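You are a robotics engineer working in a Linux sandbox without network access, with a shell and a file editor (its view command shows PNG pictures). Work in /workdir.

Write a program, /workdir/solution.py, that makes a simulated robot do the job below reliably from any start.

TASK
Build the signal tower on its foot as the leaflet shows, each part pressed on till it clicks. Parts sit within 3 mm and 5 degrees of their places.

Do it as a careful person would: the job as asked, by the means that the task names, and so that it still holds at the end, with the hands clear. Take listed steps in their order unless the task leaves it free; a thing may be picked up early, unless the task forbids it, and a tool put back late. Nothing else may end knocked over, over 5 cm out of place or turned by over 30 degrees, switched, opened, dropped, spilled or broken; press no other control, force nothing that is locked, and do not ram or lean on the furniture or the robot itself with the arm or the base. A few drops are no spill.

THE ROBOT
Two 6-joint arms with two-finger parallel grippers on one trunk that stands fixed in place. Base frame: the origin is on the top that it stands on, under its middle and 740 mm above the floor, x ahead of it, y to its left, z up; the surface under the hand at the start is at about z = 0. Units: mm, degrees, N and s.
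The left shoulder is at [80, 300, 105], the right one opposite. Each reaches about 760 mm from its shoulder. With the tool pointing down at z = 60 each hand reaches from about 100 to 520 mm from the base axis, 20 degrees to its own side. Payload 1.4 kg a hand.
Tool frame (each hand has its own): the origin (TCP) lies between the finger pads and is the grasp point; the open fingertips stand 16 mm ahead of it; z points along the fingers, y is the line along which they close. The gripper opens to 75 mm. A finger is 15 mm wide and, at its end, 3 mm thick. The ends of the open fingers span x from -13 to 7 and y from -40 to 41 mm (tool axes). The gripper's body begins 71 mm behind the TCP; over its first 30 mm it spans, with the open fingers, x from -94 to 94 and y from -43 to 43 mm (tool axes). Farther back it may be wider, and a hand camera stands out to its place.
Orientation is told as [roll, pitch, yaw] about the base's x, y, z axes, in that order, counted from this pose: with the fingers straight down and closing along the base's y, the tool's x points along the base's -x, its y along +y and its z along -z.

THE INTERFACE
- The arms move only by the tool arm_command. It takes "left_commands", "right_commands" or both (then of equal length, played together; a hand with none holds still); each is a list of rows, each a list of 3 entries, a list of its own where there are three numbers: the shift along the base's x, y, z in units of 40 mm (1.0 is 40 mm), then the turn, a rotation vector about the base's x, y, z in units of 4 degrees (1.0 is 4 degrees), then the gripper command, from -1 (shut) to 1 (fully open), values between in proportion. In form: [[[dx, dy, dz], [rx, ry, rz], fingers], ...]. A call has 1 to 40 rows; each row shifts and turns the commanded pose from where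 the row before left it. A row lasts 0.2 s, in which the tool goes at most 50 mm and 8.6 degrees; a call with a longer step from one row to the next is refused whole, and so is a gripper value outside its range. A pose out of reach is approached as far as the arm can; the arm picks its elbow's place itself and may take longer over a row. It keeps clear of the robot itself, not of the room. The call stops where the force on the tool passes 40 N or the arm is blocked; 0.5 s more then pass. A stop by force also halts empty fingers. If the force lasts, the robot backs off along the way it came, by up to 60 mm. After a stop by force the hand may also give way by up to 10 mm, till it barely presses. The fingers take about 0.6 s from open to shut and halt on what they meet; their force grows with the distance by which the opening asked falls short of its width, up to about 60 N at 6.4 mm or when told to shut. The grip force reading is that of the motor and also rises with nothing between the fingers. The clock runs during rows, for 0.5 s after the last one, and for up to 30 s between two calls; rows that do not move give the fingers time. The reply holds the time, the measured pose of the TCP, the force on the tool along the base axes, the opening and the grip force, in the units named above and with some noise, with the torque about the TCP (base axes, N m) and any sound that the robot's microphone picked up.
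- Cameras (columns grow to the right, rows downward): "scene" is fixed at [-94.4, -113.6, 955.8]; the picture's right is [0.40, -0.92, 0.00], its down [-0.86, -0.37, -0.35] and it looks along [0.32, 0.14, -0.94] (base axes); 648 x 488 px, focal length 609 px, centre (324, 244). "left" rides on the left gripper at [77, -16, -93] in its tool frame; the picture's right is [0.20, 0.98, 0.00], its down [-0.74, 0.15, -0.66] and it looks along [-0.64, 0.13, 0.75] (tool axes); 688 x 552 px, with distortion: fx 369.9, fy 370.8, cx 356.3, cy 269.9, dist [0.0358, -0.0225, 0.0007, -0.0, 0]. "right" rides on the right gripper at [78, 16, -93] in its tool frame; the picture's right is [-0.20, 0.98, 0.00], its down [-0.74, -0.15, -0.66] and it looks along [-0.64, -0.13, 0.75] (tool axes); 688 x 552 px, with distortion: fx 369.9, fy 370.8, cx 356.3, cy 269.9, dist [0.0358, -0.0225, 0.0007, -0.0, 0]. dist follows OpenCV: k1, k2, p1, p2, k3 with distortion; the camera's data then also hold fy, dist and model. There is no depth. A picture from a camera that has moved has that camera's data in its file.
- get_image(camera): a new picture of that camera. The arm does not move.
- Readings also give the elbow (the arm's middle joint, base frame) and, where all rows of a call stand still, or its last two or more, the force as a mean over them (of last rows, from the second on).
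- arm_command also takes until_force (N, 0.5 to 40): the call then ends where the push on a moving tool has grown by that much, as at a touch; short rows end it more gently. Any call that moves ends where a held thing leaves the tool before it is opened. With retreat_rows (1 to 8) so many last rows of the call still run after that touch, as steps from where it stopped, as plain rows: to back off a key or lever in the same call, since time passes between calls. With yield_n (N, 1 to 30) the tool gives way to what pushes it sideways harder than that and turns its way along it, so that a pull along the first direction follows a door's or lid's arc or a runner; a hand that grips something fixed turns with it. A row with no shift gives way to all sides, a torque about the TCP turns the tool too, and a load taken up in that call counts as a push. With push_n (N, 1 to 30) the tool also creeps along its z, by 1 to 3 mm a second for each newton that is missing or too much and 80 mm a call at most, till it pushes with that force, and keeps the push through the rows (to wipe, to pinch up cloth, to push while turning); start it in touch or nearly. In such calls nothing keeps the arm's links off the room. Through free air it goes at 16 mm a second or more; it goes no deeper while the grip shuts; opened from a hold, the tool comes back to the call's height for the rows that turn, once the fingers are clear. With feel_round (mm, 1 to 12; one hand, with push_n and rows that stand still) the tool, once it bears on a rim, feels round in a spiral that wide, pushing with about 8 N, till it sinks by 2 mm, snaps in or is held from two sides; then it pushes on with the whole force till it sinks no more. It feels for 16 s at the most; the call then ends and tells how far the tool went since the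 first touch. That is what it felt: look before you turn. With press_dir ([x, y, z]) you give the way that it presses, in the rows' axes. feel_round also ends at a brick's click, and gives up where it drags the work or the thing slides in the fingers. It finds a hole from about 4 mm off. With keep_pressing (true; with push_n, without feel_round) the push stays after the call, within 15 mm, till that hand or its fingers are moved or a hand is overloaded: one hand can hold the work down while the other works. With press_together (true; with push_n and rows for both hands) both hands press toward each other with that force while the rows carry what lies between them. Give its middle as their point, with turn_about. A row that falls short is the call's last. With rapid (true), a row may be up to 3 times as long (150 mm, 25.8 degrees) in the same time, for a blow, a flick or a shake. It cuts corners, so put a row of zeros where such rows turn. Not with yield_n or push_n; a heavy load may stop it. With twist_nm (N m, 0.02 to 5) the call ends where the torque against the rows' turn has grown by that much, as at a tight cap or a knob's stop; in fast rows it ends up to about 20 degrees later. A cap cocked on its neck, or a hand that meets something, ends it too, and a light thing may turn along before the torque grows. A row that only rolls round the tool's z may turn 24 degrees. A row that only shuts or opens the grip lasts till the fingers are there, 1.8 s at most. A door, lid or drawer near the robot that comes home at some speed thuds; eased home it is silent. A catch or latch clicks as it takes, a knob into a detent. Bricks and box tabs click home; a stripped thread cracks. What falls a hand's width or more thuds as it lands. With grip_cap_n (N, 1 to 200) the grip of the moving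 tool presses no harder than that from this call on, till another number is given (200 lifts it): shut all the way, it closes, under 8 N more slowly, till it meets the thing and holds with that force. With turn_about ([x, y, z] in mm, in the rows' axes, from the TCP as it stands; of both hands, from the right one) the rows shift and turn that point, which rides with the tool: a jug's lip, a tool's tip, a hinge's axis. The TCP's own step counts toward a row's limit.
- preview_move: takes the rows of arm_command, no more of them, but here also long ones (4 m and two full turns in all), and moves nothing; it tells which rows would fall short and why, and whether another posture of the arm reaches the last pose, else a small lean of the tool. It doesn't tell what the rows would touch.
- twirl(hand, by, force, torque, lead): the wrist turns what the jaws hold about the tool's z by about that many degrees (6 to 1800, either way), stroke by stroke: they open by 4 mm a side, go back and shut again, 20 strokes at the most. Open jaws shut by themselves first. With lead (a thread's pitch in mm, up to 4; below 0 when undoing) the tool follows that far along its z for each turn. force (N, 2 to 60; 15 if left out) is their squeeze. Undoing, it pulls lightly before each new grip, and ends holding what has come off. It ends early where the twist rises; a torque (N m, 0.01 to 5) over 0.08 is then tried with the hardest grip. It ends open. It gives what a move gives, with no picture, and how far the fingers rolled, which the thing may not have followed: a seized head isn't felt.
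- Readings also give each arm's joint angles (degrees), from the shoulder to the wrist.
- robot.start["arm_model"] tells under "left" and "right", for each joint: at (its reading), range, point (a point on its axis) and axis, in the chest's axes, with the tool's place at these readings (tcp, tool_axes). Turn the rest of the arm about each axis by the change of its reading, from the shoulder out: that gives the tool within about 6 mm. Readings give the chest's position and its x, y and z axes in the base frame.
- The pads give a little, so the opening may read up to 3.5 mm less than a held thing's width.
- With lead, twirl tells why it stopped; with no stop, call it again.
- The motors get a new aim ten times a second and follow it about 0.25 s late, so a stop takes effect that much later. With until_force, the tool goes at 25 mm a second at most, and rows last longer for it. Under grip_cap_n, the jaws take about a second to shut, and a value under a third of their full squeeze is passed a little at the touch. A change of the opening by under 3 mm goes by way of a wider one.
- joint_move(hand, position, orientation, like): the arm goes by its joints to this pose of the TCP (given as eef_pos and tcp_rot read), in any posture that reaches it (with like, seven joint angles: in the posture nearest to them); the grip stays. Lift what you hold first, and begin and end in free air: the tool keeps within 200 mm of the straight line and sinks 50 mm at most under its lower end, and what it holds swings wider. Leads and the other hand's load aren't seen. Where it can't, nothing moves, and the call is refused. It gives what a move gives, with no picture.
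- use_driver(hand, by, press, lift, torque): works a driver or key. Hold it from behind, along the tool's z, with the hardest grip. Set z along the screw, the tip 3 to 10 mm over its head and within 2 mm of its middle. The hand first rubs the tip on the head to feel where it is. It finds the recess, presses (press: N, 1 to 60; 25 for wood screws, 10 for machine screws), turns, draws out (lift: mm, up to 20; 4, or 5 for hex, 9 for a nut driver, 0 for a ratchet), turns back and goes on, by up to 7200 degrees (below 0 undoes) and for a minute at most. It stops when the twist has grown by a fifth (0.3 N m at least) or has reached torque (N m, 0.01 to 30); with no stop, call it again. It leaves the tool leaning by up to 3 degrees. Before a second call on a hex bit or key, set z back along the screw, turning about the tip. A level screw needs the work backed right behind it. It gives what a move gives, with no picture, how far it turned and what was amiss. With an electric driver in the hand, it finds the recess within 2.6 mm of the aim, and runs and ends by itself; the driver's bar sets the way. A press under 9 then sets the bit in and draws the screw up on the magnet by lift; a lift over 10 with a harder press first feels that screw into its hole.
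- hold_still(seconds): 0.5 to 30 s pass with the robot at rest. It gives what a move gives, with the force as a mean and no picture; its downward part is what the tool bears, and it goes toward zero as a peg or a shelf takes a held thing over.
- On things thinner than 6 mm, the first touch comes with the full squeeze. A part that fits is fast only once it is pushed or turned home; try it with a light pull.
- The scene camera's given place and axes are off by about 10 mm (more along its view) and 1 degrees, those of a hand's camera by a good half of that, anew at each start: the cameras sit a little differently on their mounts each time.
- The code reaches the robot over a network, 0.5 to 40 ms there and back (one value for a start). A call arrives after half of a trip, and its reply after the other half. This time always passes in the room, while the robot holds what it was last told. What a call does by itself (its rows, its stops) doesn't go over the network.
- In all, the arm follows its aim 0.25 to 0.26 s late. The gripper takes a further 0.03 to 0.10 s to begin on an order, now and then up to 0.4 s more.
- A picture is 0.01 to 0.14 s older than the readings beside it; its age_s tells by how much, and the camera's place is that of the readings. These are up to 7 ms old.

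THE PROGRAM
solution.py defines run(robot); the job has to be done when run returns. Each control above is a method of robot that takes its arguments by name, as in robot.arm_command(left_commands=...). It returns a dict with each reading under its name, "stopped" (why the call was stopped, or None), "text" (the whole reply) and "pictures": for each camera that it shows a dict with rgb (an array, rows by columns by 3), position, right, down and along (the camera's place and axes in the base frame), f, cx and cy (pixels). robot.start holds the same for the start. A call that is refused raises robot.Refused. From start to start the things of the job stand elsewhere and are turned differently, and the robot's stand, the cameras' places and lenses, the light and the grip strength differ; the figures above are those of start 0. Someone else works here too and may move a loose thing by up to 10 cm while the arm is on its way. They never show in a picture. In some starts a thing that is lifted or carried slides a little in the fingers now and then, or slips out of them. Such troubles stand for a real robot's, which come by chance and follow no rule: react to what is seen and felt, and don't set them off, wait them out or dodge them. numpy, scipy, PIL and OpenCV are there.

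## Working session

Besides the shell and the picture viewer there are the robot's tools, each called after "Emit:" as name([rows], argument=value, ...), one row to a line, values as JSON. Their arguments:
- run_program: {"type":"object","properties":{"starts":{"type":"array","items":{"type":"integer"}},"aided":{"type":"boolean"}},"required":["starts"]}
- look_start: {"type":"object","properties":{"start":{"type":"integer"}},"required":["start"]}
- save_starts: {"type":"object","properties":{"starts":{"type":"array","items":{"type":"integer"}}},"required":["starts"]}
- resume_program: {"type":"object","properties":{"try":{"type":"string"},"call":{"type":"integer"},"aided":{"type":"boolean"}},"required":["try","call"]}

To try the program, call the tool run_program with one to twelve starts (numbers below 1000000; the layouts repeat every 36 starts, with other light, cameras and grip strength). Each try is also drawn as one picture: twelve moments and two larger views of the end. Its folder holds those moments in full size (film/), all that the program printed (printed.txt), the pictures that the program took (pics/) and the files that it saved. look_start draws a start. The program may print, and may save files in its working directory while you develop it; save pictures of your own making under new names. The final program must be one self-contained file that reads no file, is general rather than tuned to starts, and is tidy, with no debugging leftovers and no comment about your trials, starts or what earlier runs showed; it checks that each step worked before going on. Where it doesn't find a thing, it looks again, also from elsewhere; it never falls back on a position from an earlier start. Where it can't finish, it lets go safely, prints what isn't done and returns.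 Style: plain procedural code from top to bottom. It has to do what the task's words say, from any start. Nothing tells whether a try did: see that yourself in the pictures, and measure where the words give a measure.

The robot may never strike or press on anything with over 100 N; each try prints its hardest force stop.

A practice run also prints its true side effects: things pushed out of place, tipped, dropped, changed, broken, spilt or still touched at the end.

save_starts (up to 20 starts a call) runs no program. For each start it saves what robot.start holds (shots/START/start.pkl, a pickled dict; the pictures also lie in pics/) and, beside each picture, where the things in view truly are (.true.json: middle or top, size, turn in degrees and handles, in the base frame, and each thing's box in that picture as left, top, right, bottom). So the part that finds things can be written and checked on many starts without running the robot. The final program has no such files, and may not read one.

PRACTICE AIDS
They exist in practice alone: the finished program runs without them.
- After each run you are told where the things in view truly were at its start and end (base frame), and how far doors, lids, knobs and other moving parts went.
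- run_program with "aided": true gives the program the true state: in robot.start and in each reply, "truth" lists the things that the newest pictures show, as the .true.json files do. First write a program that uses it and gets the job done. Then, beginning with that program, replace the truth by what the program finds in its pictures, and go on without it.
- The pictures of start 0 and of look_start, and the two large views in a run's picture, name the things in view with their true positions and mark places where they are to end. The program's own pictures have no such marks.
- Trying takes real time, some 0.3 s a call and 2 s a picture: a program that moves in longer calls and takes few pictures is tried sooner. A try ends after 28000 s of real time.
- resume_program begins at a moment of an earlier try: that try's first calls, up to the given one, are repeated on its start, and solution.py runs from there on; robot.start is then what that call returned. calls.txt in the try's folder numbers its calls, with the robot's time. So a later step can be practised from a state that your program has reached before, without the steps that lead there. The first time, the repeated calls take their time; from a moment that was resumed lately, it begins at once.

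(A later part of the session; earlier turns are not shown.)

```bash
cd /workdir; cat src/g_job.py
```

```text
# ---------------------------------------------------------------- planning

def others(*names):
    return [p for name, p in S['parts'].items() if name not in names]


def table_stances(hand, name, place, leans, count, parts, limits=ROOMY):
    return stances(hand, place, (kind_of(name)['grasp'] + 2, HOVER), leans, count, parts, limits)


def tower_stances(hand, count, leans=TOWER_LEANS, limits=ROOMY):
    kind = kind_of(ORDER[count])
    heights = (seat_height(count) + kind['grasp'], tower_height(count) + kind['grasp'] + 25)
    return stances(hand, S['foot'], heights, leans, max(count - 1, 0), others(*ORDER[:count + 1]), limits)


def direct_plan(name, place):
    """The best (comfort, hand, heading, lean) to take a part from a place onto the tower in its turn."""
    count, plans = ORDER.index(name), []
    for hand in HANDS:
        drops = tower_stances(hand, count)
        if drops:
            grasps = table_stances(hand, name, place, list(drops), count, others(*ORDER[:count + 1]))
            plans += [(comfort + drops[lean][0], hand, yaw, lean) for lean, (comfort, yaw) in grasps.items()]
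    return max(plans, default=None)


def free_spots(name):
    """Free places on the table in front of the robot, the roomiest and handiest first."""
    foot, spots = S['foot'], []
    for p in (np.array([x, y, 0.0]) for x in range(100, 421, 20) for y in range(-300, 241, 20)):
        room = min([norm(p - q) for q in others(name)] + [norm(p - foot) - 45]
                   + [norm(p[:2] - q) - 70 for q in [(0, 0)] + [arm_base(hand) for hand in HANDS]]
                   + [to_board(p, board) + 20 for board in S['boards']]
                   + [norm((p - spot)[:2]) + 50 for _, spot, _, _ in S['failed']])
        if room > 80:
            spots.append((min(room, 110) - norm(p - foot) / 10, p))
    return [p for _, p in sorted(spots, key=lambda spot: -spot[0])]


def drop_spots(hand, name, lean, limits):
    """Places and headings for this hand to put a part down at."""
    for p in free_spots(name)[:120]:
        for _, yaw in table_stances(hand, name, p, [lean], S['built'], others(name), limits).values():
            yield p, yaw


def interim_spot(hand, name, lean):
    """A place and a heading to put a part down at, so that it can go onto the tower from there."""
    return next((spot for spot in drop_spots(hand, name, lean, ROOMY) if direct_plan(name, spot[0])), None)


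def relay_plan(name, limits):
    """The best (comfort, hand, heading, lean) to move a part to a handier place."""
    grasps = [(comfort, hand, yaw, lean) for hand in HANDS for lean, (comfort, yaw)
              in table_stances(hand, name, S['parts'][name], TABLE_LEANS, S['built'], others(name), limits).items()]
    return next((plan for plan in sorted(grasps, reverse=True) if interim_spot(plan[1], name, plan[3])), None)


def next_pick():
    """The part to take next, and how. Parts that are hard to get at are moved while the tower is low."""
    left = ORDER[S['built']:]
    for name in left:
        if name in S['parts'] and not direct_plan(name, S['parts'][name]):
            plan = relay_plan(name, ROOMY) or name == left[0] and relay_plan(name, TIGHT)
            if plan:
                return name, plan
    plan = direct_plan(left[0], S['parts'][left[0]])
    if not plan:
        raise RuntimeError(f'no hand can get at the {left[0]}')
    return left[0], plan


# ---------------------------------------------------------------- the steps of the job

def visit(hand, spot, height, leans):
    """Takes an open hand to a height over a spot of the table, if it can get there."""
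    views = [(*view, lean) for lean, view in stances(hand, spot, (height,), leans, S['built'], None, ROOMY).items()]
    if views:
        S['grip'][hand] = OPEN
        travel(hand, spot + height * UP, *max(views)[1:])
    return bool(views)


def search(names):
    """Looks from more and more places till these parts are all on the map."""
    scan_scene()
    for x, y in [(x, y) for x in (200, 340, 40) for y in (-160, 160, -330, 330, 0, -460, 460)]:
        hand = 'left' if y > 0 else 'right'
        if not all(name in S['parts'] for name in names) and visit(hand, np.array([x, y, 0.0]), 125, (0, 10)):
            scan_scene()
            scan_below(hand, look(hand))


def find_boards(view):
    """Finds the leaflets in the scene camera's picture; tells whether the tower's one shows."""
    score, board = find_board(view, -320, 240)
    if score > 0.3:
        next_score, next_board = find_board(view, 520, 900)
        S['boards'] = [np.array(board), np.array(next_board if next_score > 0.4 else (board[0] - 50, 580, 0))]
    return score > 0.3


def find_foot(view, tilt):
    """Finds the foot in a picture that may be askew by tilt; tells whether it shows."""
    view, shape = masked(view, board_corners(S['boards'][0])), tower_shape(0)
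    fits = [refine(view, shape, p, np.eye(3), (p, np.eye(3)), (10, 10, 1, 0.3, 0.3, 3)) if tilt == 0
            else locate(view, shape, p, np.eye(3), 16, tilt)
            for p in rough_places(view, shape, np.array([250, 0, seat_height(0)]), np.eye(3), 220, 0)]
    foot = max(fits, key=lambda fit: fit['score'], default=dict(share=0))
    if foot['share'] > 0.55:
        S['foot'] = foot['p'] * [1, 1, 0]
    return foot['share'] > 0.55


def find_fixtures():
    """Finds the leaflets and the foot; where they do not show, the hands draw back and look too."""
    for attempt in range(3):
        for hand, side in HANDS.items():
            if attempt and pose(hand)[0][2] < 180:
                nudge(hand, (-50, 0, 30), turn_of(attitude(25 * side * attempt, 10 * attempt) @ pose(hand)[1].T))
        view = without_robot(scene_view(), HANDS)
        if find_boards(view) and (find_foot(view, 0) or attempt and any(find_foot(look(hand), 6) for hand in HANDS)):
            return
    raise RuntimeError('the leaflet or the foot does not show')


def survey():
    """Finds the fixtures and the parts, and ties the scene camera and the hands to the foot."""
    for hand in HANDS:
        if hand not in S['mount']:
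            calibrate(hand)
    find_fixtures()
    scan_scene()
    for hand in HANDS:
        park(hand)
    scan_scene()
    for share, hand in zip((1, 0.5), sorted(HANDS, key=lambda hand: norm(S['foot'][:2] - arm_base(hand)))):
        if visit(hand, S['foot'], 90, (15, 25)):
            see_tower(hand, look(hand), 0, 70)
            shift = S['error'][hand][0] * [-share, -share, 0]
            S['error'] = {side: (offset + shift * offset.any(), bend) for side, (offset, bend) in S['error'].items()}
            S['scene shift'], S['foot'] = S['scene shift'] + shift, S['foot'] + shift
            S['boards'] = [board + shift for board in S['boards']]
            S['parts'] = {name: p + shift for name, p in S['parts'].items()}
    S['surveyed'] = True
    search(ORDER)


def grasp(hand, name, place, axes, R):
    """Lowers the open fingers round a part that stands at a place, and shuts them on it."""
    goal = place + grasp_height(name, tilt_of(R @ DOWN)) * UP - R @ PAD
    try:
        reach(hand, goal, R, 1.2, 8)
    except RuntimeError:
        if norm(pose(hand)[0] - goal) > 5:
            raise
        nudge(hand, 4 * UP, pace=2)             # the fingertips have met the table a little early
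    p, R = pose(hand)
    fingers(hand, 0)
    if not 44 < S['reply'][hand + '_finger_gap'] < 53:
        raise RuntimeError(f'the fingers did not close on the {name}')
    S['held'] = dict(hand=hand, name=name, p=(place - p) @ R, R=R.T @ axes)


def held_lean():
    """How the fingers lean when the part that they hold is upright."""
    x, _, z = S['held']['R'][:, 2]
    return np.degrees(np.arctan2(-x, -z))


def pick(hand, name, yaw, lean):
    """Takes a part from the table."""
    R = attitude(yaw, lean)
    S['grip'][hand] = OPEN
    travel(hand, S['parts'][name] + HOVER * UP, yaw, lean)
    expected, place = S['parts'][name], see_part(hand, look(hand), name, 36)
    if norm(place - expected) > 20:
        raise RuntimeError(f'the {name} has been moved')
    for height in (kind_of(name)['height'] + 10, grasp_height(name, lean) + 5):
        p, goal = pose(hand)[0], place + height * UP - R @ PAD
        if norm((goal - p)[:2]) > 5:
            reach(hand, np.r_[goal[:2], p[2]], R, 4)
        reach(hand, goal, R, 2.5)
        place = see_part(hand, look(hand), name, 6)
    grasp(hand, name, place, np.eye(3), R)
    del S['parts'][name]
    nudge(hand, HOVER * UP)
    see_held(hand, look(hand))


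def bring_held(hand, target, within):
    """Moves the held part, upright, to stand at target."""
    held, (_, R) = S['held'], pose(hand)
    if tilt_of(R @ held['R']) > 1:
        R = between(R @ held['R'][:, 2], UP) @ R
    reach(hand, target - R @ held['p'], R, within, 8)


def let_go(hand):
    S['held'] = None
    fingers(hand, 66)


def put_down(hand, place, yaw):
    """Sets the held part down on a free place of the table."""
    name = S['held']['name']
    travel(hand, place + (HOVER + kind_of(name)['grasp']) * UP, yaw, held_lean())
    see_held(hand, look(hand))
    bring_held(hand, place + 12 * UP, 2)
    bring_held(hand, place + 1 * UP, 2)
    let_go(hand)
    S['parts'][name] = place
    nudge(hand, HOVER * UP)
    see_part(hand, look(hand), name, 16)


def mount(hand, yaw):
    """Lines the held part up with the tower and lets it go onto the spigot.

    The part does not touch the tower while it is gripped, for a push from the side opens the joints below.
    """
    count, name = S['built'], S['held']['name']
    top, last, snaps = tower_height(count) - seat_height(count), 7.5, S['snaps']
    travel(hand, S['foot'] + (tower_height(count) + kind_of(name)['grasp'] + 28) * UP, yaw, held_lean())
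    seat = see_tower(hand, see_held(hand, look(hand)), count, 30)
    for height in [top + 9] + [13] * (top > 5) + [last] * 5:
        bring_held(hand, seat + height * UP, 0.6 if height == last else 2)
        see_tower(hand, see_held(hand, look(hand)), count, 4)
        p, R = pose(hand)
        off = p + R @ S['held']['p'] - seat
        if height == last and norm(off[:2]) < 1 and off[2] < last + 2 and tilt_of(R @ S['held']['R']) < 2:
            break
    S.update(built=count + 1, presses=0, awaited=snaps + 1)
    let_go(hand)


def see_top(hand, gap):
    """Lifts the fingers over the part that was put on last, sets them to a gap, and gives its place and axes."""
    count, R = S['built'] - 1, pose(hand)[1]
    reach(hand, S['foot'] + (tower_height(count + 1) + 10) * UP - R @ TIP, R, 3, 8)
    fingers(hand, gap)
    view, (p, R) = look(hand), pose(hand)
    fit = near_or_far(view, ORDER[count], S['foot'] + (seat_height(count) + 1) * UP, np.eye(3), 12)
    if fit['share'] < 0.55:
        see_tower(hand, view, count, 12)
        S.update(built=count, awaited=0)
        raise RuntimeError(f'the {ORDER[count]} has not stayed on the tower')
    see_tower(hand, without_part(view, ORDER[count], fit), count, 8)
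    p_new, R_new = pose(hand)
    return p_new + R_new @ R.T @ (fit['p'] - p), R_new @ R.T @ fit['R']


def push(hand, most, snaps):
    """Pushes down with the fingertips till more than so many joints have clicked, and eases off again.

    The aim goes just the way that the arm yields, so that the tower gets no push from the side.
    """
    (_, shift, spin), (p, R) = give(hand), pose(hand)
    start, depth = p + R @ TIP, 0
    while depth < most and S['snaps'] == snaps:
        p, R = pose(hand)
        if norm((p + R @ TIP - start)[:2]) > 8 or S['reply'][hand + '_force'][2] > 17:
            break
        nudge(hand, -2 * shift, -2 * spin, 2)
        depth += 2
    nudge(hand, depth * shift - min(depth, 1.5) * UP, depth * spin, 2)


def press(hand, top):
    """Presses on the tower's top with the fingertips."""
    R, touch, snaps = pose(hand)[1], top + unit(give(hand)[0] * [1, 1, 0]), S['snaps']
    reach(hand, touch + 4 * UP - R @ TIP, R, 1.2, 4)
    nudge(hand, (touch - R @ TIP - pose(hand)[0]) * UP, pace=2)
    push(hand, 26, snaps)
    nudge(hand, 12 * UP, pace=4)


def refasten(count):
    """Grips a low part of the finished tower from the side and pushes it home again.

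    A joint that has let go does not click under a push that comes through the parts above it.
    """
    place = S['foot'] + (seat_height(count + 1) - 6) * UP
    plans = [(comfort, hand, yaw) for hand in HANDS
             for comfort, yaw in stances(hand, place, (0, 50), [SIDE_LEAN], count + 1, [], TIGHT, 1.1).values()]
    if not plans:
        S['repaired'] += 1
        raise RuntimeError(f'no hand can get at the {ORDER[count]}')
    _, hand, yaw = max(plans)
    R, away = attitude(yaw, SIDE_LEAN), UP + 1.1 * turn(yaw * UP)[:, 0]
    S['grip'][hand] = OPEN
    travel(hand, place + 50 * away, yaw, SIDE_LEAN)
    for span, goal in ((40, place + 30 * away), (8, place + 5 * away), (4, place)):
        see_tower(hand, look(hand), len(ORDER), span, 10)
        reach(hand, goal - R @ PAD, R, span / 4, 8)
    S['repaired'] += 1
    snaps = S['snaps']
    fingers(hand, 54)
    fingers(hand, 44)
    push(hand, 20, snaps)
    fingers(hand, OPEN)
    nudge(hand, 50 * away, pace=8)


def fasten(hand):
    """Presses the part that was put on last till it clicks; takes it up again if it sits askew or will not click."""
    count, name = S['built'] - 1, ORDER[S['built'] - 1]
    place, axes = see_top(hand, 33 if name.endswith('lens') else 0)
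    off = place - S['foot'] - seat_height(count) * UP
    if S['presses'] < 2 and tilt_of(axes) < 5 and norm(off[:2]) < 4.5 and off[2] < 8:
        S['presses'] += 1
        press(hand, place + kind_of(name)['height'] * axes[:, 2])
        return
    fingers(hand, 66)
    grasp(hand, name, place, axes, pose(hand)[1])
    S.update(built=count, awaited=0)
    nudge(hand, (tower_height(count) - seat_height(count) + 20) * UP, pace=3)
    raise RuntimeError(f'the {name} did not sit right')


def open_joints():
    return S['built'] - S['snaps'] + S['pops']


def set_aside():
    """Puts the held part down, if it can where it will go onto the tower from."""
    hand, name, lean = S['held']['hand'], S['held']['name'], held_lean()
    spot = interim_spot(hand, name, lean) or next(drop_spots(hand, name, lean, TIGHT), None)
    if not spot:
        raise RuntimeError(f'there is no place for the {name}')
    put_down(hand, *spot)


def fetch():
    """Picks up the part that is due, or one that has to be moved first."""
    due = ORDER[S['built']]
    search([due])
    if due not in S['parts']:
        S['not there'] = []
        raise RuntimeError(f'the {due} does not show anywhere')
    name, (_, hand, yaw, lean) = next_pick()
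    pick(hand, name, yaw, lean)


def next_step():
    """Does the next thing that the job needs."""
    if not S['surveyed']:
        survey()
    elif S['held']:
        hand, lean = S['held']['hand'], held_lean()
        drops = S['held']['name'] == ORDER[S['built']] and tower_stances(hand, S['built'], [lean], (3, 2, 7.5))
        if drops:
            mount(hand, drops[lean][1])
        else:
            set_aside()
    elif S['snaps'] < S['awaited']:
        fasten(S['hand'])
    elif S['built'] < len(ORDER):
        fetch()
    else:
        refasten(S['repaired'] % len(ORDER))


def back_off():
    """After a mishap: marks the stance as a bad one, opens empty fingers and lifts the hand that moved last."""
    hand = S['hand']
    S['failed'] += [S.pop('stance')] if 'stance' in S else []
    with suppress(RuntimeError):
        if not S['held']:
            fingers(hand, OPEN)
        if pose(hand)[0][2] < max(90, tower_height(S['built']) + 50):
            nudge(hand, 50 * UP, pace=10)


def leave():
    """Puts down what is still held, and takes the hands clear."""
    for _ in range(4):
        try:
            if S['held']:
                set_aside()
            for hand in sorted(HANDS, key=lambda hand: hand != S['hand']):
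                park(hand)
            return
        except RuntimeError as trouble:
            print(trouble)
            back_off()


def not_done():
    """What the job still lacks, in words."""
    lacks = [f'the {name} is not on the tower' for name in ORDER[S['built']:]]
    return lacks + [f'{open_joints()} of the joints did not click'] * (open_joints() > 0)


def begin(robot):
    S.update({'robot': robot, 'reply': robot.start, 'model': robot.start['arm_model'], 'mount': {}, 'park': {},
              'error': dict.fromkeys(HANDS, (np.zeros(3), np.eye(3))), 'grip': dict.fromkeys(HANDS, OPEN),
              'parts': {}, 'not there': [], 'failed': [], 'scene shift': np.zeros(3), 'right limit': -395,
              'surveyed': False, 'built': 0, 'snaps': 0, 'pops': 0, 'awaited': 0, 'repaired': 0,
              'held': None, 'hand': 'left'})
    for hand, yaw in (('left', 20), ('right', 0)):
        R = attitude(yaw, 20)
        p = np.r_[arm_base(hand), 190] + turn(yaw * UP)[:, 0] * 210
        S['park'][hand] = inverse(hand, p[None], R[None])[0][0]


def run(robot):
    begin(robot)
    mishaps = 0
    for _ in range(100):
        if not not_done() or mishaps > 25:
            break
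        try:
            next_step()
        except RuntimeError as trouble:
            print(trouble)
            mishaps += 1
            back_off()
    if 'foot' in S:
        leave()
    print('not done: ' + '; '.join(not_done()) if not_done() else 'the tower is built, and every joint has clicked')
```

```bash
cd /workdir; cat dev/lg; cat dev/wrap.py; cat dev/build.py; W=200 dev/lg runs/042_start162 0 400 | head -120
```

```text
#!/bin/bash
# lg RUN from to
grep -v "^\[[0-9]*\]   note${4:+\|$4}" runs/$1*/log.txt | awk -F'[][]' -v a=$2 -v b=$3 '$2>=a && $2<=b' | uniq | cut -c1-${W:-210}


# ======================= development wrapper
import pickle, time, traceback
_D = dict(calls=0, pics=0, looks=[], cps={})
_f = lambda a, n=1: str(np.round(np.asarray(a, float), n).tolist()).replace(', ', ',')
def _log(*a):
    with open('log.txt', 'a') as o: print(f"[{_D['calls']}]", *a, file=o)
def _snap(): return pickle.dumps({k: v for k, v in S.items() if k not in ('robot', 'reply')})
class _Spy:
    def __init__(s, r): s.r = r; s.start = r.start; s.Refused = r.Refused
    def __getattr__(s, n):
        def call(**k):
            out = getattr(s.r, n)(**k); _D['calls'] += 1
            if n == 'get_image':
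                _D['pics'] += 1
                _D['looks'].append(dict(call=_D['calls'], cam=k['camera'], S=_snap(), pic={a: b for a, b in out['pictures'][k['camera']].items() if a != 'rgb'},
                    jpg=cv2.imencode('.png', out['pictures'][k['camera']]['rgb'])[1], truth=out.get('truth'), reply={a: b for a, b in S['reply'].items() if a not in ('pictures', 'truth', 'arm_model')}))
                with open('looks.pkl', 'ab') as o: pickle.dump(_D['looks'].pop(), o)
                t = [(x['name'][:9], x['centre'], x['foot_top_z'][0], x['tilt']) for x in out.get('truth') or [] if 'foot' in S and 'tilt' in x and norm(np.array(x['centre'][:2]) - S['foot'][:2]) < 45 and k['camera'] != 'scene']
                _log('   pic', k['camera'], *sorted(t, key=lambda x: x[2])[-2:])
            elif n == 'arm_command':
                h = 'left' if 'left_commands' in k else 'right'
                extra = [l[:200] for l in out['text'].split('\n') if not l.startswith(('left_', 'right_', 'chest', 'time_s')) and 'joints allow' not in l]
                _log('   mv', h[0], len(k[h + '_commands']), _f(40 * np.sum([r[0] for r in k[h + '_commands']], 0)), '>', _f(out[h + '_eef_pos']), _f(out[h + '_tcp_rot']), 'F', _f(out[h + '_force']), 'g', out[h + '_finger_gap'], *extra)
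                if extra and not extra == ['heard: snap']: print(f"[{_D['calls']}]", *extra)
            return out
        return call
def _trace(name, after=None, before=None):
    if name not in globals(): return
    fn = globals()[name]
    def w(*a, **k):
        if before: before(*a, **k)
        out = fn(*a, **k)
        if after: after(out, *a, **k)
        return out
    globals()[name] = w
def _cp():
    _D['cps'][_D['calls']] = _snap(); pickle.dump(_D['cps'], open('cps.pkl', 'wb'))
def _rel(h):
    if not S['held']: return ''
    p, R = pose(h)
    return 'off ' + _f(p + R @ S['held']['p'] - S['foot'] - seat_height(S['built']) * UP) + ' tilt ' + _f(np.degrees((R @ S['held']['R'][:, 2])[:2]))
_err = lambda h: f"err {_f(S['error'][h][0])} bend {_f(turn_of(S['error'][h][1]))}"
_trace('locate', lambda o, v, sh, p, R, *a: _log('  locate', a, 'share %.2f %.1f' % (o['share'], o['score']), 'd', _f(o['p'] - p), 'tilt', _f(np.degrees((o['R'][:, 2] - R[:, 2])[:2]))))
_trace('see_part', lambda o, h, v, n, s: _log('  see_part', n, _f(o), _err(h)))
_trace('see_held', lambda o, h, *a: _log('  held', _f(S['held']['p']), _f(np.degrees(S['held']['R'][:2, 2]))))
_trace('see_tower', lambda o, h, *a: _log('  tower', _err(h), _rel(h)))
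_trace('fit_fingers', lambda o, h, p: _log('  calib', h, '%.2f' % o[0], _f(o[1]['p'])))
_trace('note', lambda o, f: _log('  note', *[f'{n}:{s:.2f}{_f(p[:2], 0)}' for n, (s, p) in f.items()]))
for _n in ('survey', 'search', 'pick', 'mount', 'press', 'grasp', 'see_top', 'back_off', 'put_down', 'park', 'travel', 'refasten', 'push', 'reseat', 'recover', 'fasten', 'lay_up', 'stand_up'):
    _trace(_n, before=lambda *a, _n=_n: (_log(_n.upper(), *[_f(x) if isinstance(x, (np.ndarray, float)) else x for x in a if not isinstance(x, dict) and np.ndim(x) < 2]), _cp()))
_trace('next_step', before=lambda: (_cp(), _log('STEP built', S['built'], 'snaps', S['snaps'], 'pops', S['pops'])))
_run = run
_print = print
def print(*a, **k):
    _print(*a, **k)
    if 'file' not in k: _log('PRINT', *a)
def run(robot):
    t = time.time()
    try:
        if RESUME:
            S.update(pickle.loads(RESUME)); _D['calls'] = RESUME_CALL
            S.setdefault('surveyed', RESUME_CALL > 12); S.setdefault('repaired', 0)
            S['robot'] = _Spy(robot); S['reply'] = robot.start
            if 'left_eef_pos' not in robot.start: S['reply'] = robot.hold_still(seconds=0.5)
            exec(RESUME_CODE, globals())
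        else:
            _run(_Spy(robot))
    finally:
        _print('END built', S.get('built'), 'snaps', S.get('snaps'), 'pops', S.get('pops'), 'calls', _D['calls'], 'pics', _D['pics'], 'real %.0f' % (time.time() - t), 'cpu %.0f' % time.process_time())
"""build.py [final] | build.py resume TRY CALL CODEFILE"""
import sys,glob,pickle
src=''.join(open(f).read() for f in sorted(glob.glob('/workdir/src/[a-z]_*.py')))
if sys.argv[1:]!=['final']:
    if sys.argv[1:2]==['resume']:
        c=int(sys.argv[3]);st=pickle.load(open(sys.argv[2]+'/cps.pkl','rb'))[c]
        src+=f"\nRESUME={st!r}\nRESUME_CALL={c}\nRESUME_CODE={open(sys.argv[4]).read()!r}\n"
    else: src+="\nRESUME=None\n"
    src+=open('/workdir/dev/wrap.py').read()
compile(src,'s','exec');open('/workdir/solution.py','w').write(src)grep: runs/runs/042_start162*/log.txt: No such file or directory
```

```bash
cd /workdir; cat dev/lib.py; cat dev/t54.py; cat dev/tplan.py; cat dev/ed.py
```

```text
import glob,pickle,json,numpy as np,cv2,sys,time
src=''.join(open(f).read() for f in sorted(glob.glob('/workdir/src/[a-z]_*.py')))
exec(compile(src,'sol','exec'),globals())
STARTS=sorted(int(f.split('/')[-2]) for f in glob.glob('/workdir/shots/*/start.pkl'))
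def load(s):
    st=pickle.load(open(f'/workdir/shots/{s}/start.pkl','rb'));S.clear();S['reply']=st;S['model']=st['arm_model'];S['error']=dict.fromkeys(HANDS,(np.zeros(3),np.eye(3)));return st
def truth(s,cam='scene'):
    return json.load(open(f'/workdir/shots/{s}/pics/000_{cam}.true.json'))['things']
def short(n):
    return {'black terminal base':'black base','white top cap':'white cap'}.get(n,n.replace(' unit',''))
def mont(ims,out='/workdir/dev/v.png',cols=4,sc=0.7):
    ims=[cv2.resize(i,None,fx=sc,fy=sc,interpolation=cv2.INTER_AREA if sc<1 else cv2.INTER_CUBIC) for i in ims]
    H=max(i.shape[0] for i in ims);W=max(i.shape[1] for i in ims)
    rows=(len(ims)+cols-1)//cols
    o=np.zeros((rows*H,cols*W,3),np.uint8)
    for k,i in enumerate(ims): o[k//cols*H:k//cols*H+i.shape[0],k%cols*W:k%cols*W+i.shape[1]]=i
    cv2.imwrite(out,o[:,:,::-1])
def looks(run):
    out={}
    with open(glob.glob(f'/workdir/runs/{run}*/looks.pkl')[0],'rb') as f:
        while 1:
            try: l=pickle.load(f)
            except EOFError: return out
            out[l['call']]=l
def restore(l):
    S.clear();S.update(pickle.loads(l['S']));S['reply']=l['reply'];pic=dict(l['pic'],rgb=cv2.imdecode(l['jpg'],1))
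    v=view_of(pic);v['rgb']=pic['rgb']
    return dict(v,p=v['p']+S['scene shift']) if l['cam']=='scene' else on_hand(v,l['cam'])
def draw(v,items,sc=2.5,half=120,txt=''):
    """items: (view,shape,fit)"""
    D=[]
    for w,sh,f in items:
        P,uv,n=placed(w,sh,f['p'],f['R']);off,g=nearest_edges(w,uv,n,1.5);D.append((uv,(np.abs(off)<.9)&(g>.025)))
    U=np.vstack([d[0] for d in D]);c=((U.min(0)+U.max(0))/2).round()
    M=np.array([[-sc,0,sc*(c[0]+half)],[0,-sc,sc*(c[1]+half)]],float)
    im=cv2.warpAffine((255*(v['rgb']/255.)**0.7).astype(np.uint8),M,(int(2*half*sc),int(2*half*sc)),flags=cv2.INTER_CUBIC)
    for uv,ok in D:
        for u,o in zip(uv@M[:,:2].T+M[:,2],ok): cv2.circle(im,(int(u[0]*8),int(u[1]*8)),8,(0,255,255) if o else (255,0,255),-1,cv2.LINE_AA,3)
    cv2.putText(im,txt,(5,20),0,.6,(255,255,0),2)
    return im
def raw(l,sc=1):
    im=cv2.imdecode(l['jpg'],1);im=np.ascontiguousarray(im if l['cam']=='scene' else im[::-1,::-1]);cv2.putText(im,str(l['call']),(5,25),0,0.8,(255,255,0),2);return im
def at_call(run,call):
    """state at a checkpoint, with joint angles from the logged poses"""
    import re
    d=glob.glob(f'/workdir/runs/{run}*')[0];L=looks(run);l=L[max(c for c in L if c<=call)]
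    cps=pickle.load(open(d+'/cps.pkl','rb'));S.clear();S.update(pickle.loads(cps[max(c for c in cps if c<=call)]));S['reply']=dict(l['reply'])
    for ln in open(d+'/log.txt'):
        m=re.match(r'\[(\d+)\]\s+mv (\w) \d+ \S+ > (\S+) (\S+) F \S+ g (\S+)',ln)
        if m and int(m[1])<=call:
            h={'l':'left','r':'right'}[m[2]];S['reply'].update({h+'_eef_pos':eval(m[3]),h+'_tcp_rot':eval(m[4]),h+'_finger_gap':float(m[5])})
    for h in HANDS:
        p,R=pose(h);a,s=inverse(h,p[None],R[None]);j=np.zeros(7);j[JOINTS]=a[0];S['reply'][h+'_joint angles']=j
exec(open('/workdir/dev/lib.py').read())
for run,call,h,g in [('039_start146',305,'right',([287.7,-192.7,106.0],-83.9,-53)),('039_start164',318,'right',None),('039_start126',366,'right',([213.5,-67.8,94.0],-53.6,-53)),('039_start177',312,'right',None),
   ('039_start126',74,'right',([-23.2,-169.3,68.0],32.5,25)),('039_start126',85,'right',([-22.0,-169.1,68.0],47.1,35)),('039_start126',107,'right',([-34.8,-173.4,68.0],81.8,10))]:
    at_call(run,call)
    if g:
        R=attitude(*g[1:]);goal=inverse(h,(np.array(g[0])-R@PAD)[None],R[None])[0][0];lean=g[2]
    else: goal=S['park'][h];lean=20
    t=time.time();path=route(h,goal,lean,None)
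    print(run,call,None if path is None else len(path),'%.1fs'%(time.time()-t),clearance(h,np.array([joint_angles(h),goal]),75,S['built'],joint_angles(other_hand(h))).round(),joint_angles(h).round(),goal.round())
exec(open('/workdir/dev/lib.py').read())
import types
L=pickle.load(open('/workdir/dev/layouts.pkl','rb'))
FOOT={0:(230,-30),1:(280,-30),2:(280,-130),3:(280,-80),4:(280,-130),5:(280,-30),6:(280,-80),7:(280,-30),8:(280,-130),9:(280,-130),10:(280,-130),11:(230,-130),12:(230,-80),13:(280,-30),14:(230,-30),15:(280,-30),16:(280,-30),17:(280,-30),18:(180,-30),19:(280,-30),20:(280,-30),21:(280,-30),22:(280,-130),23:(280,-130),24:(280,70),25:(280,-130),26:(280,-130),27:(280,-30),28:(280,-130),29:(280,-30),30:(280,-30),31:(280,-130),32:(280,-30),33:(230,-30),34:(230,120),35:(280,70)}
def setup(s):
    st=load(s);begin(types.SimpleNamespace(start=st))
    S['foot']=np.r_[FOOT[s],0.]
    B=sorted([np.array((k[1][0]-96,k[1][1],t['yaw']+90)) for k,t in L[s].items() if k[0]=='leaflet'],key=lambda a:a[1]);S['boards']=B
    note({short(k[0]):(1,np.r_[k[1],0]) for k in L[s] if short(k[0]) in ORDER})
if __name__=='__main__':
  for s in list(range(36))[int(sys.argv[1])::2]:
    setup(s);t=time.time();out=[]
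    while S['built']<9:
        try: name,plan=next_pick()
        except RuntimeError: name=ORDER[S['built']];out.append(f"NONE{S['parts'].pop(name)}");S['built']+=1;continue
        if name==ORDER[S['built']] and tower_stances(plan[1],S['built'],[plan[3]],(3,2,7.5)):
            out.append(f"{plan[1][0]}{plan[3]:.0f}/{plan[0]:.0f}");S['parts'].pop(name);S['built']+=1
        else:
            p=interim_spot(plan[1],name,plan[3])[0];out.append(f"[{ORDER.index(name)}{plan[1][0]}{plan[3]:.0f}/{plan[0]:.0f} {S['parts'][name][:2].astype(int).tolist()}>{p[:2].astype(int).tolist()}]".replace(', ',','));S['parts'][name]=p
    print(s,' '.join(out),'%.0fs'%(time.time()-t),flush=True)
import re
def sub(f,a,b,n=1):
    s=open(f).read(); assert s.count(a)>=1,(f,a); open(f,'w').write(s.replace(a,b) if n==0 else s.replace(a,b,n))
def fn(f,name,text):
    """replace a top-level function"""
    s=open(f).read();m=re.search(r'^def %s\(.*?(?=^\n\n\S|\Z)'%name,s,re.S|re.M);assert m,name
    open(f,'w').write(s[:m.start()]+text.strip('\n')+'\n'+s[m.end():])
A,B,C,D,E,F,G=[f'/workdir/src/{x}.py' for x in 'a_head b_arm c_fit d_find e_move f_look g_job'.split()]
```

```bash
cd /workdir; W=200 dev/lg 042_start162 0 400 'locate\|pic' | head -90; echo ======; W=200 dev/lg 042_start204 0 400 'locate\|pic\|held\|tower\|see_part' | grep -v "mv . [0-9] " | head -110
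```

```text
[0] STEP built 0 snaps 0 pops 0
[0] SURVEY
[1]   calib left 0.94 [71.9,-16.9,-87.3]
[2]   calib right 0.99 [68.7,16.3,-90.8]
[4] PARK left
[5]    mv l 8 [-141.3,74.2,56.6] > [255.6,370.0,189.8] [0.1,-19.8,20.3] F [1.0,0.0,1.8] g 74.9
[5] PARK right
[6]    mv r 4 [-37.8,-2.7,59.4] > [269.9,-299.2,190.2] [0.1,-19.7,-0.3] F [1.7,-0.1,3.2] g 74.9
[7] TRAVEL right [191.8,-36.8,90.0] 63.4 15
[7] PARK left
[8]    mv r 12 [-80.5,257.6,-84.0] > [188.5,-43.7,106.2] [-0.1,-15.3,63.4] F [1.5,1.4,-0.4] g 74.9
[9]   tower err [14.4,-23.0,-3.1] bend [0.3,2.4,-0.1] 
[9] TRAVEL left [177.4,-13.8,90.0] -69.5 25
[9] PARK right
[10]    mv r 12 [81.5,-256.3,83.8] > [271.1,-298.5,189.2] [-0.2,-19.9,0.8] F [0.4,0.0,-2.3] g 74.9
[11]    mv l 17 [-80.8,-376.1,-84.5] > [177.2,-4.4,104.5] [-0.3,-24.8,-69.7] F [-0.2,1.3,1.1] g 74.9
[12]   tower err [-7.2,22.1,-0.8] bend [-0.4,-0.2,0.2] 
[12] SEARCH ['black base', 'green lamp', 'green lens', 'yellow lamp', 'yellow lens', 'red lamp', 'red lens', 'grey buzzer', 'white cap']
[13] STEP built 0 snaps 0 pops 0
[13] SEARCH ['black base']
[14] PICK right green lamp 165.0 -20
[14] TRAVEL right [-15.1,-169.7,68.0] 165.0 -20
[14] PARK left
[15]    mv l 17 [80.1,376.2,85.5] > [257.0,370.5,190.5] [0.4,-20.4,19.9] F [1.1,0.2,-0.7] g 74.9
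[15] PRINT the right arm has no clear way
[15] BACK_OFF
[16]    mv l 3 [0.0,0.0,0.0] > [257.0,370.5,190.8] [0.4,-20.5,19.9] F [-0.3,1.2,-0.4] g 74.9
[16] STEP built 0 snaps 0 pops 0
[16] SEARCH ['black base']
[17] PICK right green lamp 195.0 -20
[17] TRAVEL right [-15.1,-169.7,68.0] 195.0 -20
[17] PARK left
[17] PRINT the right arm has no clear way
[17] BACK_OFF
[18]    mv l 3 [0.0,0.0,0.0] > [257.0,370.5,190.9] [0.4,-20.5,19.9] F [0.2,0.4,0.1] g 74.9
[18] STEP built 0 snaps 0 pops 0
[18] SEARCH ['black base']
[19] PICK right green lamp 165.0 -10
[19] TRAVEL right [-15.1,-169.7,68.0] 165.0 -10
[19] PARK left
[19] PRINT the right arm has no clear way
[19] BACK_OFF
[20]    mv l 3 [0.0,0.0,0.0] > [257.0,370.5,191.0] [0.4,-20.5,19.9] F [0.2,0.9,-0.4] g 74.9
[20] STEP built 0 snaps 0 pops 0
[20] SEARCH ['black base']
[21] PICK right green lamp 165.0 -20
[21] TRAVEL right [-15.1,-169.7,68.0] 165.0 -20
[21] PARK left
[21] PRINT the right arm has no clear way
[21] BACK_OFF
[22]    mv l 3 [0.0,0.0,0.0] > [256.9,370.2,190.9] [0.4,-20.5,19.9] F [0.2,-0.4,-0.3] g 74.9
[22] STEP built 0 snaps 0 pops 0
[22] SEARCH ['black base']
[23] PICK right green lamp 195.0 -20
[23] TRAVEL right [-15.1,-169.7,68.0] 195.0 -20
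[23] PARK left
[23] PRINT the right arm has no clear way
[23] BACK_OFF
[24]    mv l 3 [0.0,0.0,0.0] > [256.9,370.2,190.9] [0.4,-20.5,19.9] F [-0.2,0.9,0.4] g 74.9
[24] STEP built 0 snaps 0 pops 0
[24] SEARCH ['black base']
[25] PICK right green lamp 165.0 -10
[25] TRAVEL right [-15.1,-169.7,68.0] 165.0 -10
[25] PARK left
[25] PRINT the right arm has no clear way
[25] BACK_OFF
[26]    mv l 3 [0.0,0.0,0.0] > [256.8,370.2,190.9] [0.4,-20.5,19.9] F [0.2,-0.6,-0.3] g 74.9
[26] STEP built 0 snaps 0 pops 0
[26] SEARCH ['black base']
[27] PICK right green lamp 165.0 -20
[27] TRAVEL right [-15.1,-169.7,68.0] 165.0 -20
[27] PARK left
[27] PRINT the right arm has no clear way
[27] BACK_OFF
[28]    mv l 3 [0.0,0.0,0.0] > [256.8,370.2,190.9] [0.4,-20.5,19.9] F [0.3,-0.3,0.4] g 74.9
[28] STEP built 0 snaps 0 pops 0
[28] SEARCH ['black base']
[29] PICK right green lamp 195.0 -20
[29] TRAVEL right [-15.1,-169.7,68.0] 195.0 -20
[29] PARK left
[29] PRINT the right arm has no clear way
[29] BACK_OFF
[30]    mv l 3 [0.0,0.0,0.0] > [256.8,370.2,190.9] [0.4,-20.5,19.9] F [0.0,0.5,0.6] g 74.9
[30] STEP built 0 snaps 0 pops 0
[30] SEARCH ['black base']
[31] PICK right green lamp 165.0 -10
[31] TRAVEL right [-15.1,-169.7,68.0] 165.0 -10
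[31] PARK left
[31] PRINT the right arm has no clear way
[31] BACK_OFF
======
[0] STEP built 0 snaps 0 pops 0
[0] SURVEY
[1]   calib left 0.98 [83.1,-22.9,-101.7]
[2]   calib right 0.99 [77.0,16.3,-93.9]
[4] PARK left
[5] PARK right
[7] TRAVEL left [271.1,76.7,90.0] -46.6 25
[7] PARK right
[8]    mv l 12 [6.5,-289.7,-86.5] > [263.1,82.8,104.5] [-0.1,-25.0,-47.1] F [0.2,1.2,2.3] g 74.9
[9] BACK_OFF
[10] STEP built 0 snaps 0 pops 0
[10] SURVEY
[19] PRINT the leaflet or the foot does not show
[19] BACK_OFF
[20] STEP built 0 snaps 0 pops 0
[20] SURVEY
[24] PARK left
[25]    mv l 13 [140.5,289.6,-2.1] > [255.3,373.3,193.3] [-0.3,-19.2,20.8] F [1.8,0.0,2.0] g 74.9
[25] PARK right
[26] TRAVEL left [271.0,76.8,90.0] -46.6 15
[26] PARK right
[27]    mv l 12 [12.1,-292.6,-87.1] > [265.9,79.5,103.9] [-0.1,-15.2,-47.3] F [-2.5,1.9,-0.7] g 74.9
[28] BACK_OFF
[29] STEP built 0 snaps 0 pops 0
[29] SURVEY
[31] PARK left
[32]    mv l 12 [-8.8,292.7,86.1] > [260.0,371.6,189.8] [0.3,-20.4,20.4] F [0.2,-0.2,-1.2] g 74.9
[32] PARK right
[33] TRAVEL left [270.9,76.4,90.0] -16.7 15
[33] PARK right
[34]    mv l 12 [5.8,-293.7,-83.6] > [261.3,79.2,107.4] [-0.2,-14.4,-17.2] F [-1.6,2.1,-1.3] g 74.9
[35] TRAVEL right [272.2,83.9,90.0] 61.1 25
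[35] PARK left
[36]    mv l 12 [-4.0,292.6,82.6] > [261.4,372.0,189.0] [0.3,-20.4,20.7] F [0.4,-0.1,-2.7] g 74.9
[37]    mv r 16 [-1.4,377.1,-84.9] > [266.2,76.8,106.6] [0.0,-25.0,60.6] F [-1.5,-2.9,-0.3] g 74.9
[38] SEARCH ['black base', 'green lamp', 'green lens', 'yellow lamp', 'yellow lens', 'red lamp', 'red lens', 'grey buzzer', 'white cap']
[39] TRAVEL right [200.0,-160.0,125.0] 45.0 0
[39] PARK left
[42] TRAVEL left [200.0,160.0,125.0] -45.0 10
[42] PARK right
[44]    mv l 12 [-63.6,-214.3,-54.6] > [196.4,157.2,135.6] [-0.6,-10.6,-45.4] F [0.5,0.4,1.6] g 74.9
[46] TRAVEL left [200.0,330.0,125.0] 27.1 10
[46] PARK right
[47]    mv l 13 [0.4,165.7,-1.3] > [199.0,322.8,133.2] [-0.1,-11.2,27.3] F [1.1,0.7,1.0] g 74.9
[49] STEP built 0 snaps 0 pops 0
[49] SEARCH ['black base']
[50] PICK left white cap -29.5 -20
[50] TRAVEL left [146.5,388.1,68.0] -29.5 -20
[50] PARK right
[51]    mv l 11 [-47.9,57.6,-56.1] > [150.1,378.6,76.1] [0.2,19.1,-28.8] F [1.5,0.9,0.3] g 74.9
[58] GRASP left white cap [153.0,395.7,0.0]
[63] STEP built 0 snaps 0 pops 0
[63] PUT_DOWN left [120.0,140.0,0.0] -69.4
[63] TRAVEL left [120.0,140.0,69.5] -69.4 -20.1
[63] PARK right
[64]    mv l 17 [-35.8,-257.6,-4.2] > [122.1,129.3,86.1] [-1.3,20.3,-69.7] F [-0.9,2.2,-0.6] g 48.3
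[68] PRINT something holds the left hand back
[68] BACK_OFF
[69] STEP built 0 snaps 0 pops 0
[69] PUT_DOWN left [380.0,-20.0,0.0] 75.0
[69] TRAVEL left [380.0,-20.0,69.5] 75.0 -20.1
[69] PARK right
[70]    mv l 30 [258.0,-146.8,18.1] > [380.0,-19.4,86.4] [-2.2,20.3,74.1] F [0.6,-0.3,1.1] g 48.3
[76] STEP built 0 snaps 0 pops 0
[76] SEARCH ['black base']
[77] PICK left black base 14.3 20
[77] TRAVEL left [239.5,249.5,68.0] 14.3 20
[77] PARK right
[78]    mv l 13 [-149.3,264.2,-6.4] > [236.3,239.8,85.7] [-1.8,-20.4,14.6] F [0.8,-0.8,1.2] g 74.9
[84] GRASP left black base [253.8,239.1,0.0]
[88] STEP built 0 snaps 0 pops 0
[88] MOUNT left -22.4
[88] TRAVEL left [271.8,89.2,69.0] -22.4 17.2
[88] PARK right
[99] STEP built 1 snaps 0 pops 0
[99] FASTEN left
[99] SEE_TOP left 0
[102] PRESS left [270.8,88.9,57.0]
[105] PUSH left 26 0
[107] STEP built 1 snaps 1 pops 0
[107] SEARCH ['green lamp']
[108] PICK right yellow lamp 126.8 40
[108] TRAVEL right [140.8,261.3,68.0] 126.8 40
[108] PARK left
[109]    mv l 13 [-24.5,292.2,111.6] > [257.9,373.9,191.0] [-0.1,-20.2,20.2] F [-1.3,0.8,-2.4] g 0.0
[110]    mv r 25 [-122.8,558.5,-97.4] > [150.5,255.6,93.5] [0.9,-43.7,125.5] F [-1.9,-2.8,-0.8] g 74.9
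[115] PRINT [115] right hand out of reach, approached as far as the arm can: row 2 (row 2: the arm would meet the robot's body; short by 10.0 mm and 0.0 degrees)
[115] PRINT the right arm stopped: out of reach
[115] BACK_OFF
[117] STEP built 1 snaps 1 pops 0
[117] SEARCH ['green lamp']
[118] PICK left yellow lamp 16.7 -20
[118] TRAVEL left [134.3,260.0,68.0] 16.7 -20
[118] PARK right
[118] PRINT the right arm has no clear way
[118] BACK_OFF
[120] STEP built 1 snaps 1 pops 0
[120] SEARCH ['green lamp']
[121] PICK right yellow lamp 142.4 40
[121] TRAVEL right [134.3,260.0,68.0] 142.4 40
[121] PARK left
[128] PRINT the yellow lamp is not where it was
[128] BACK_OFF
[130] PRINT [130] right hand out of reach, approached as far as the arm can: row 2 (row 2: the arm can't take that pose from this posture; short by 5.0 mm and 0.0 degrees)
[130] STEP built 1 snaps 1 pops 0
[130] SEARCH ['green lamp']
[131] PICK left green lamp -77.5 20
[131] TRAVEL left [143.2,-74.9,68.0] -77.5 20
[131] PARK right
[131] PRINT the right arm has no clear way
```

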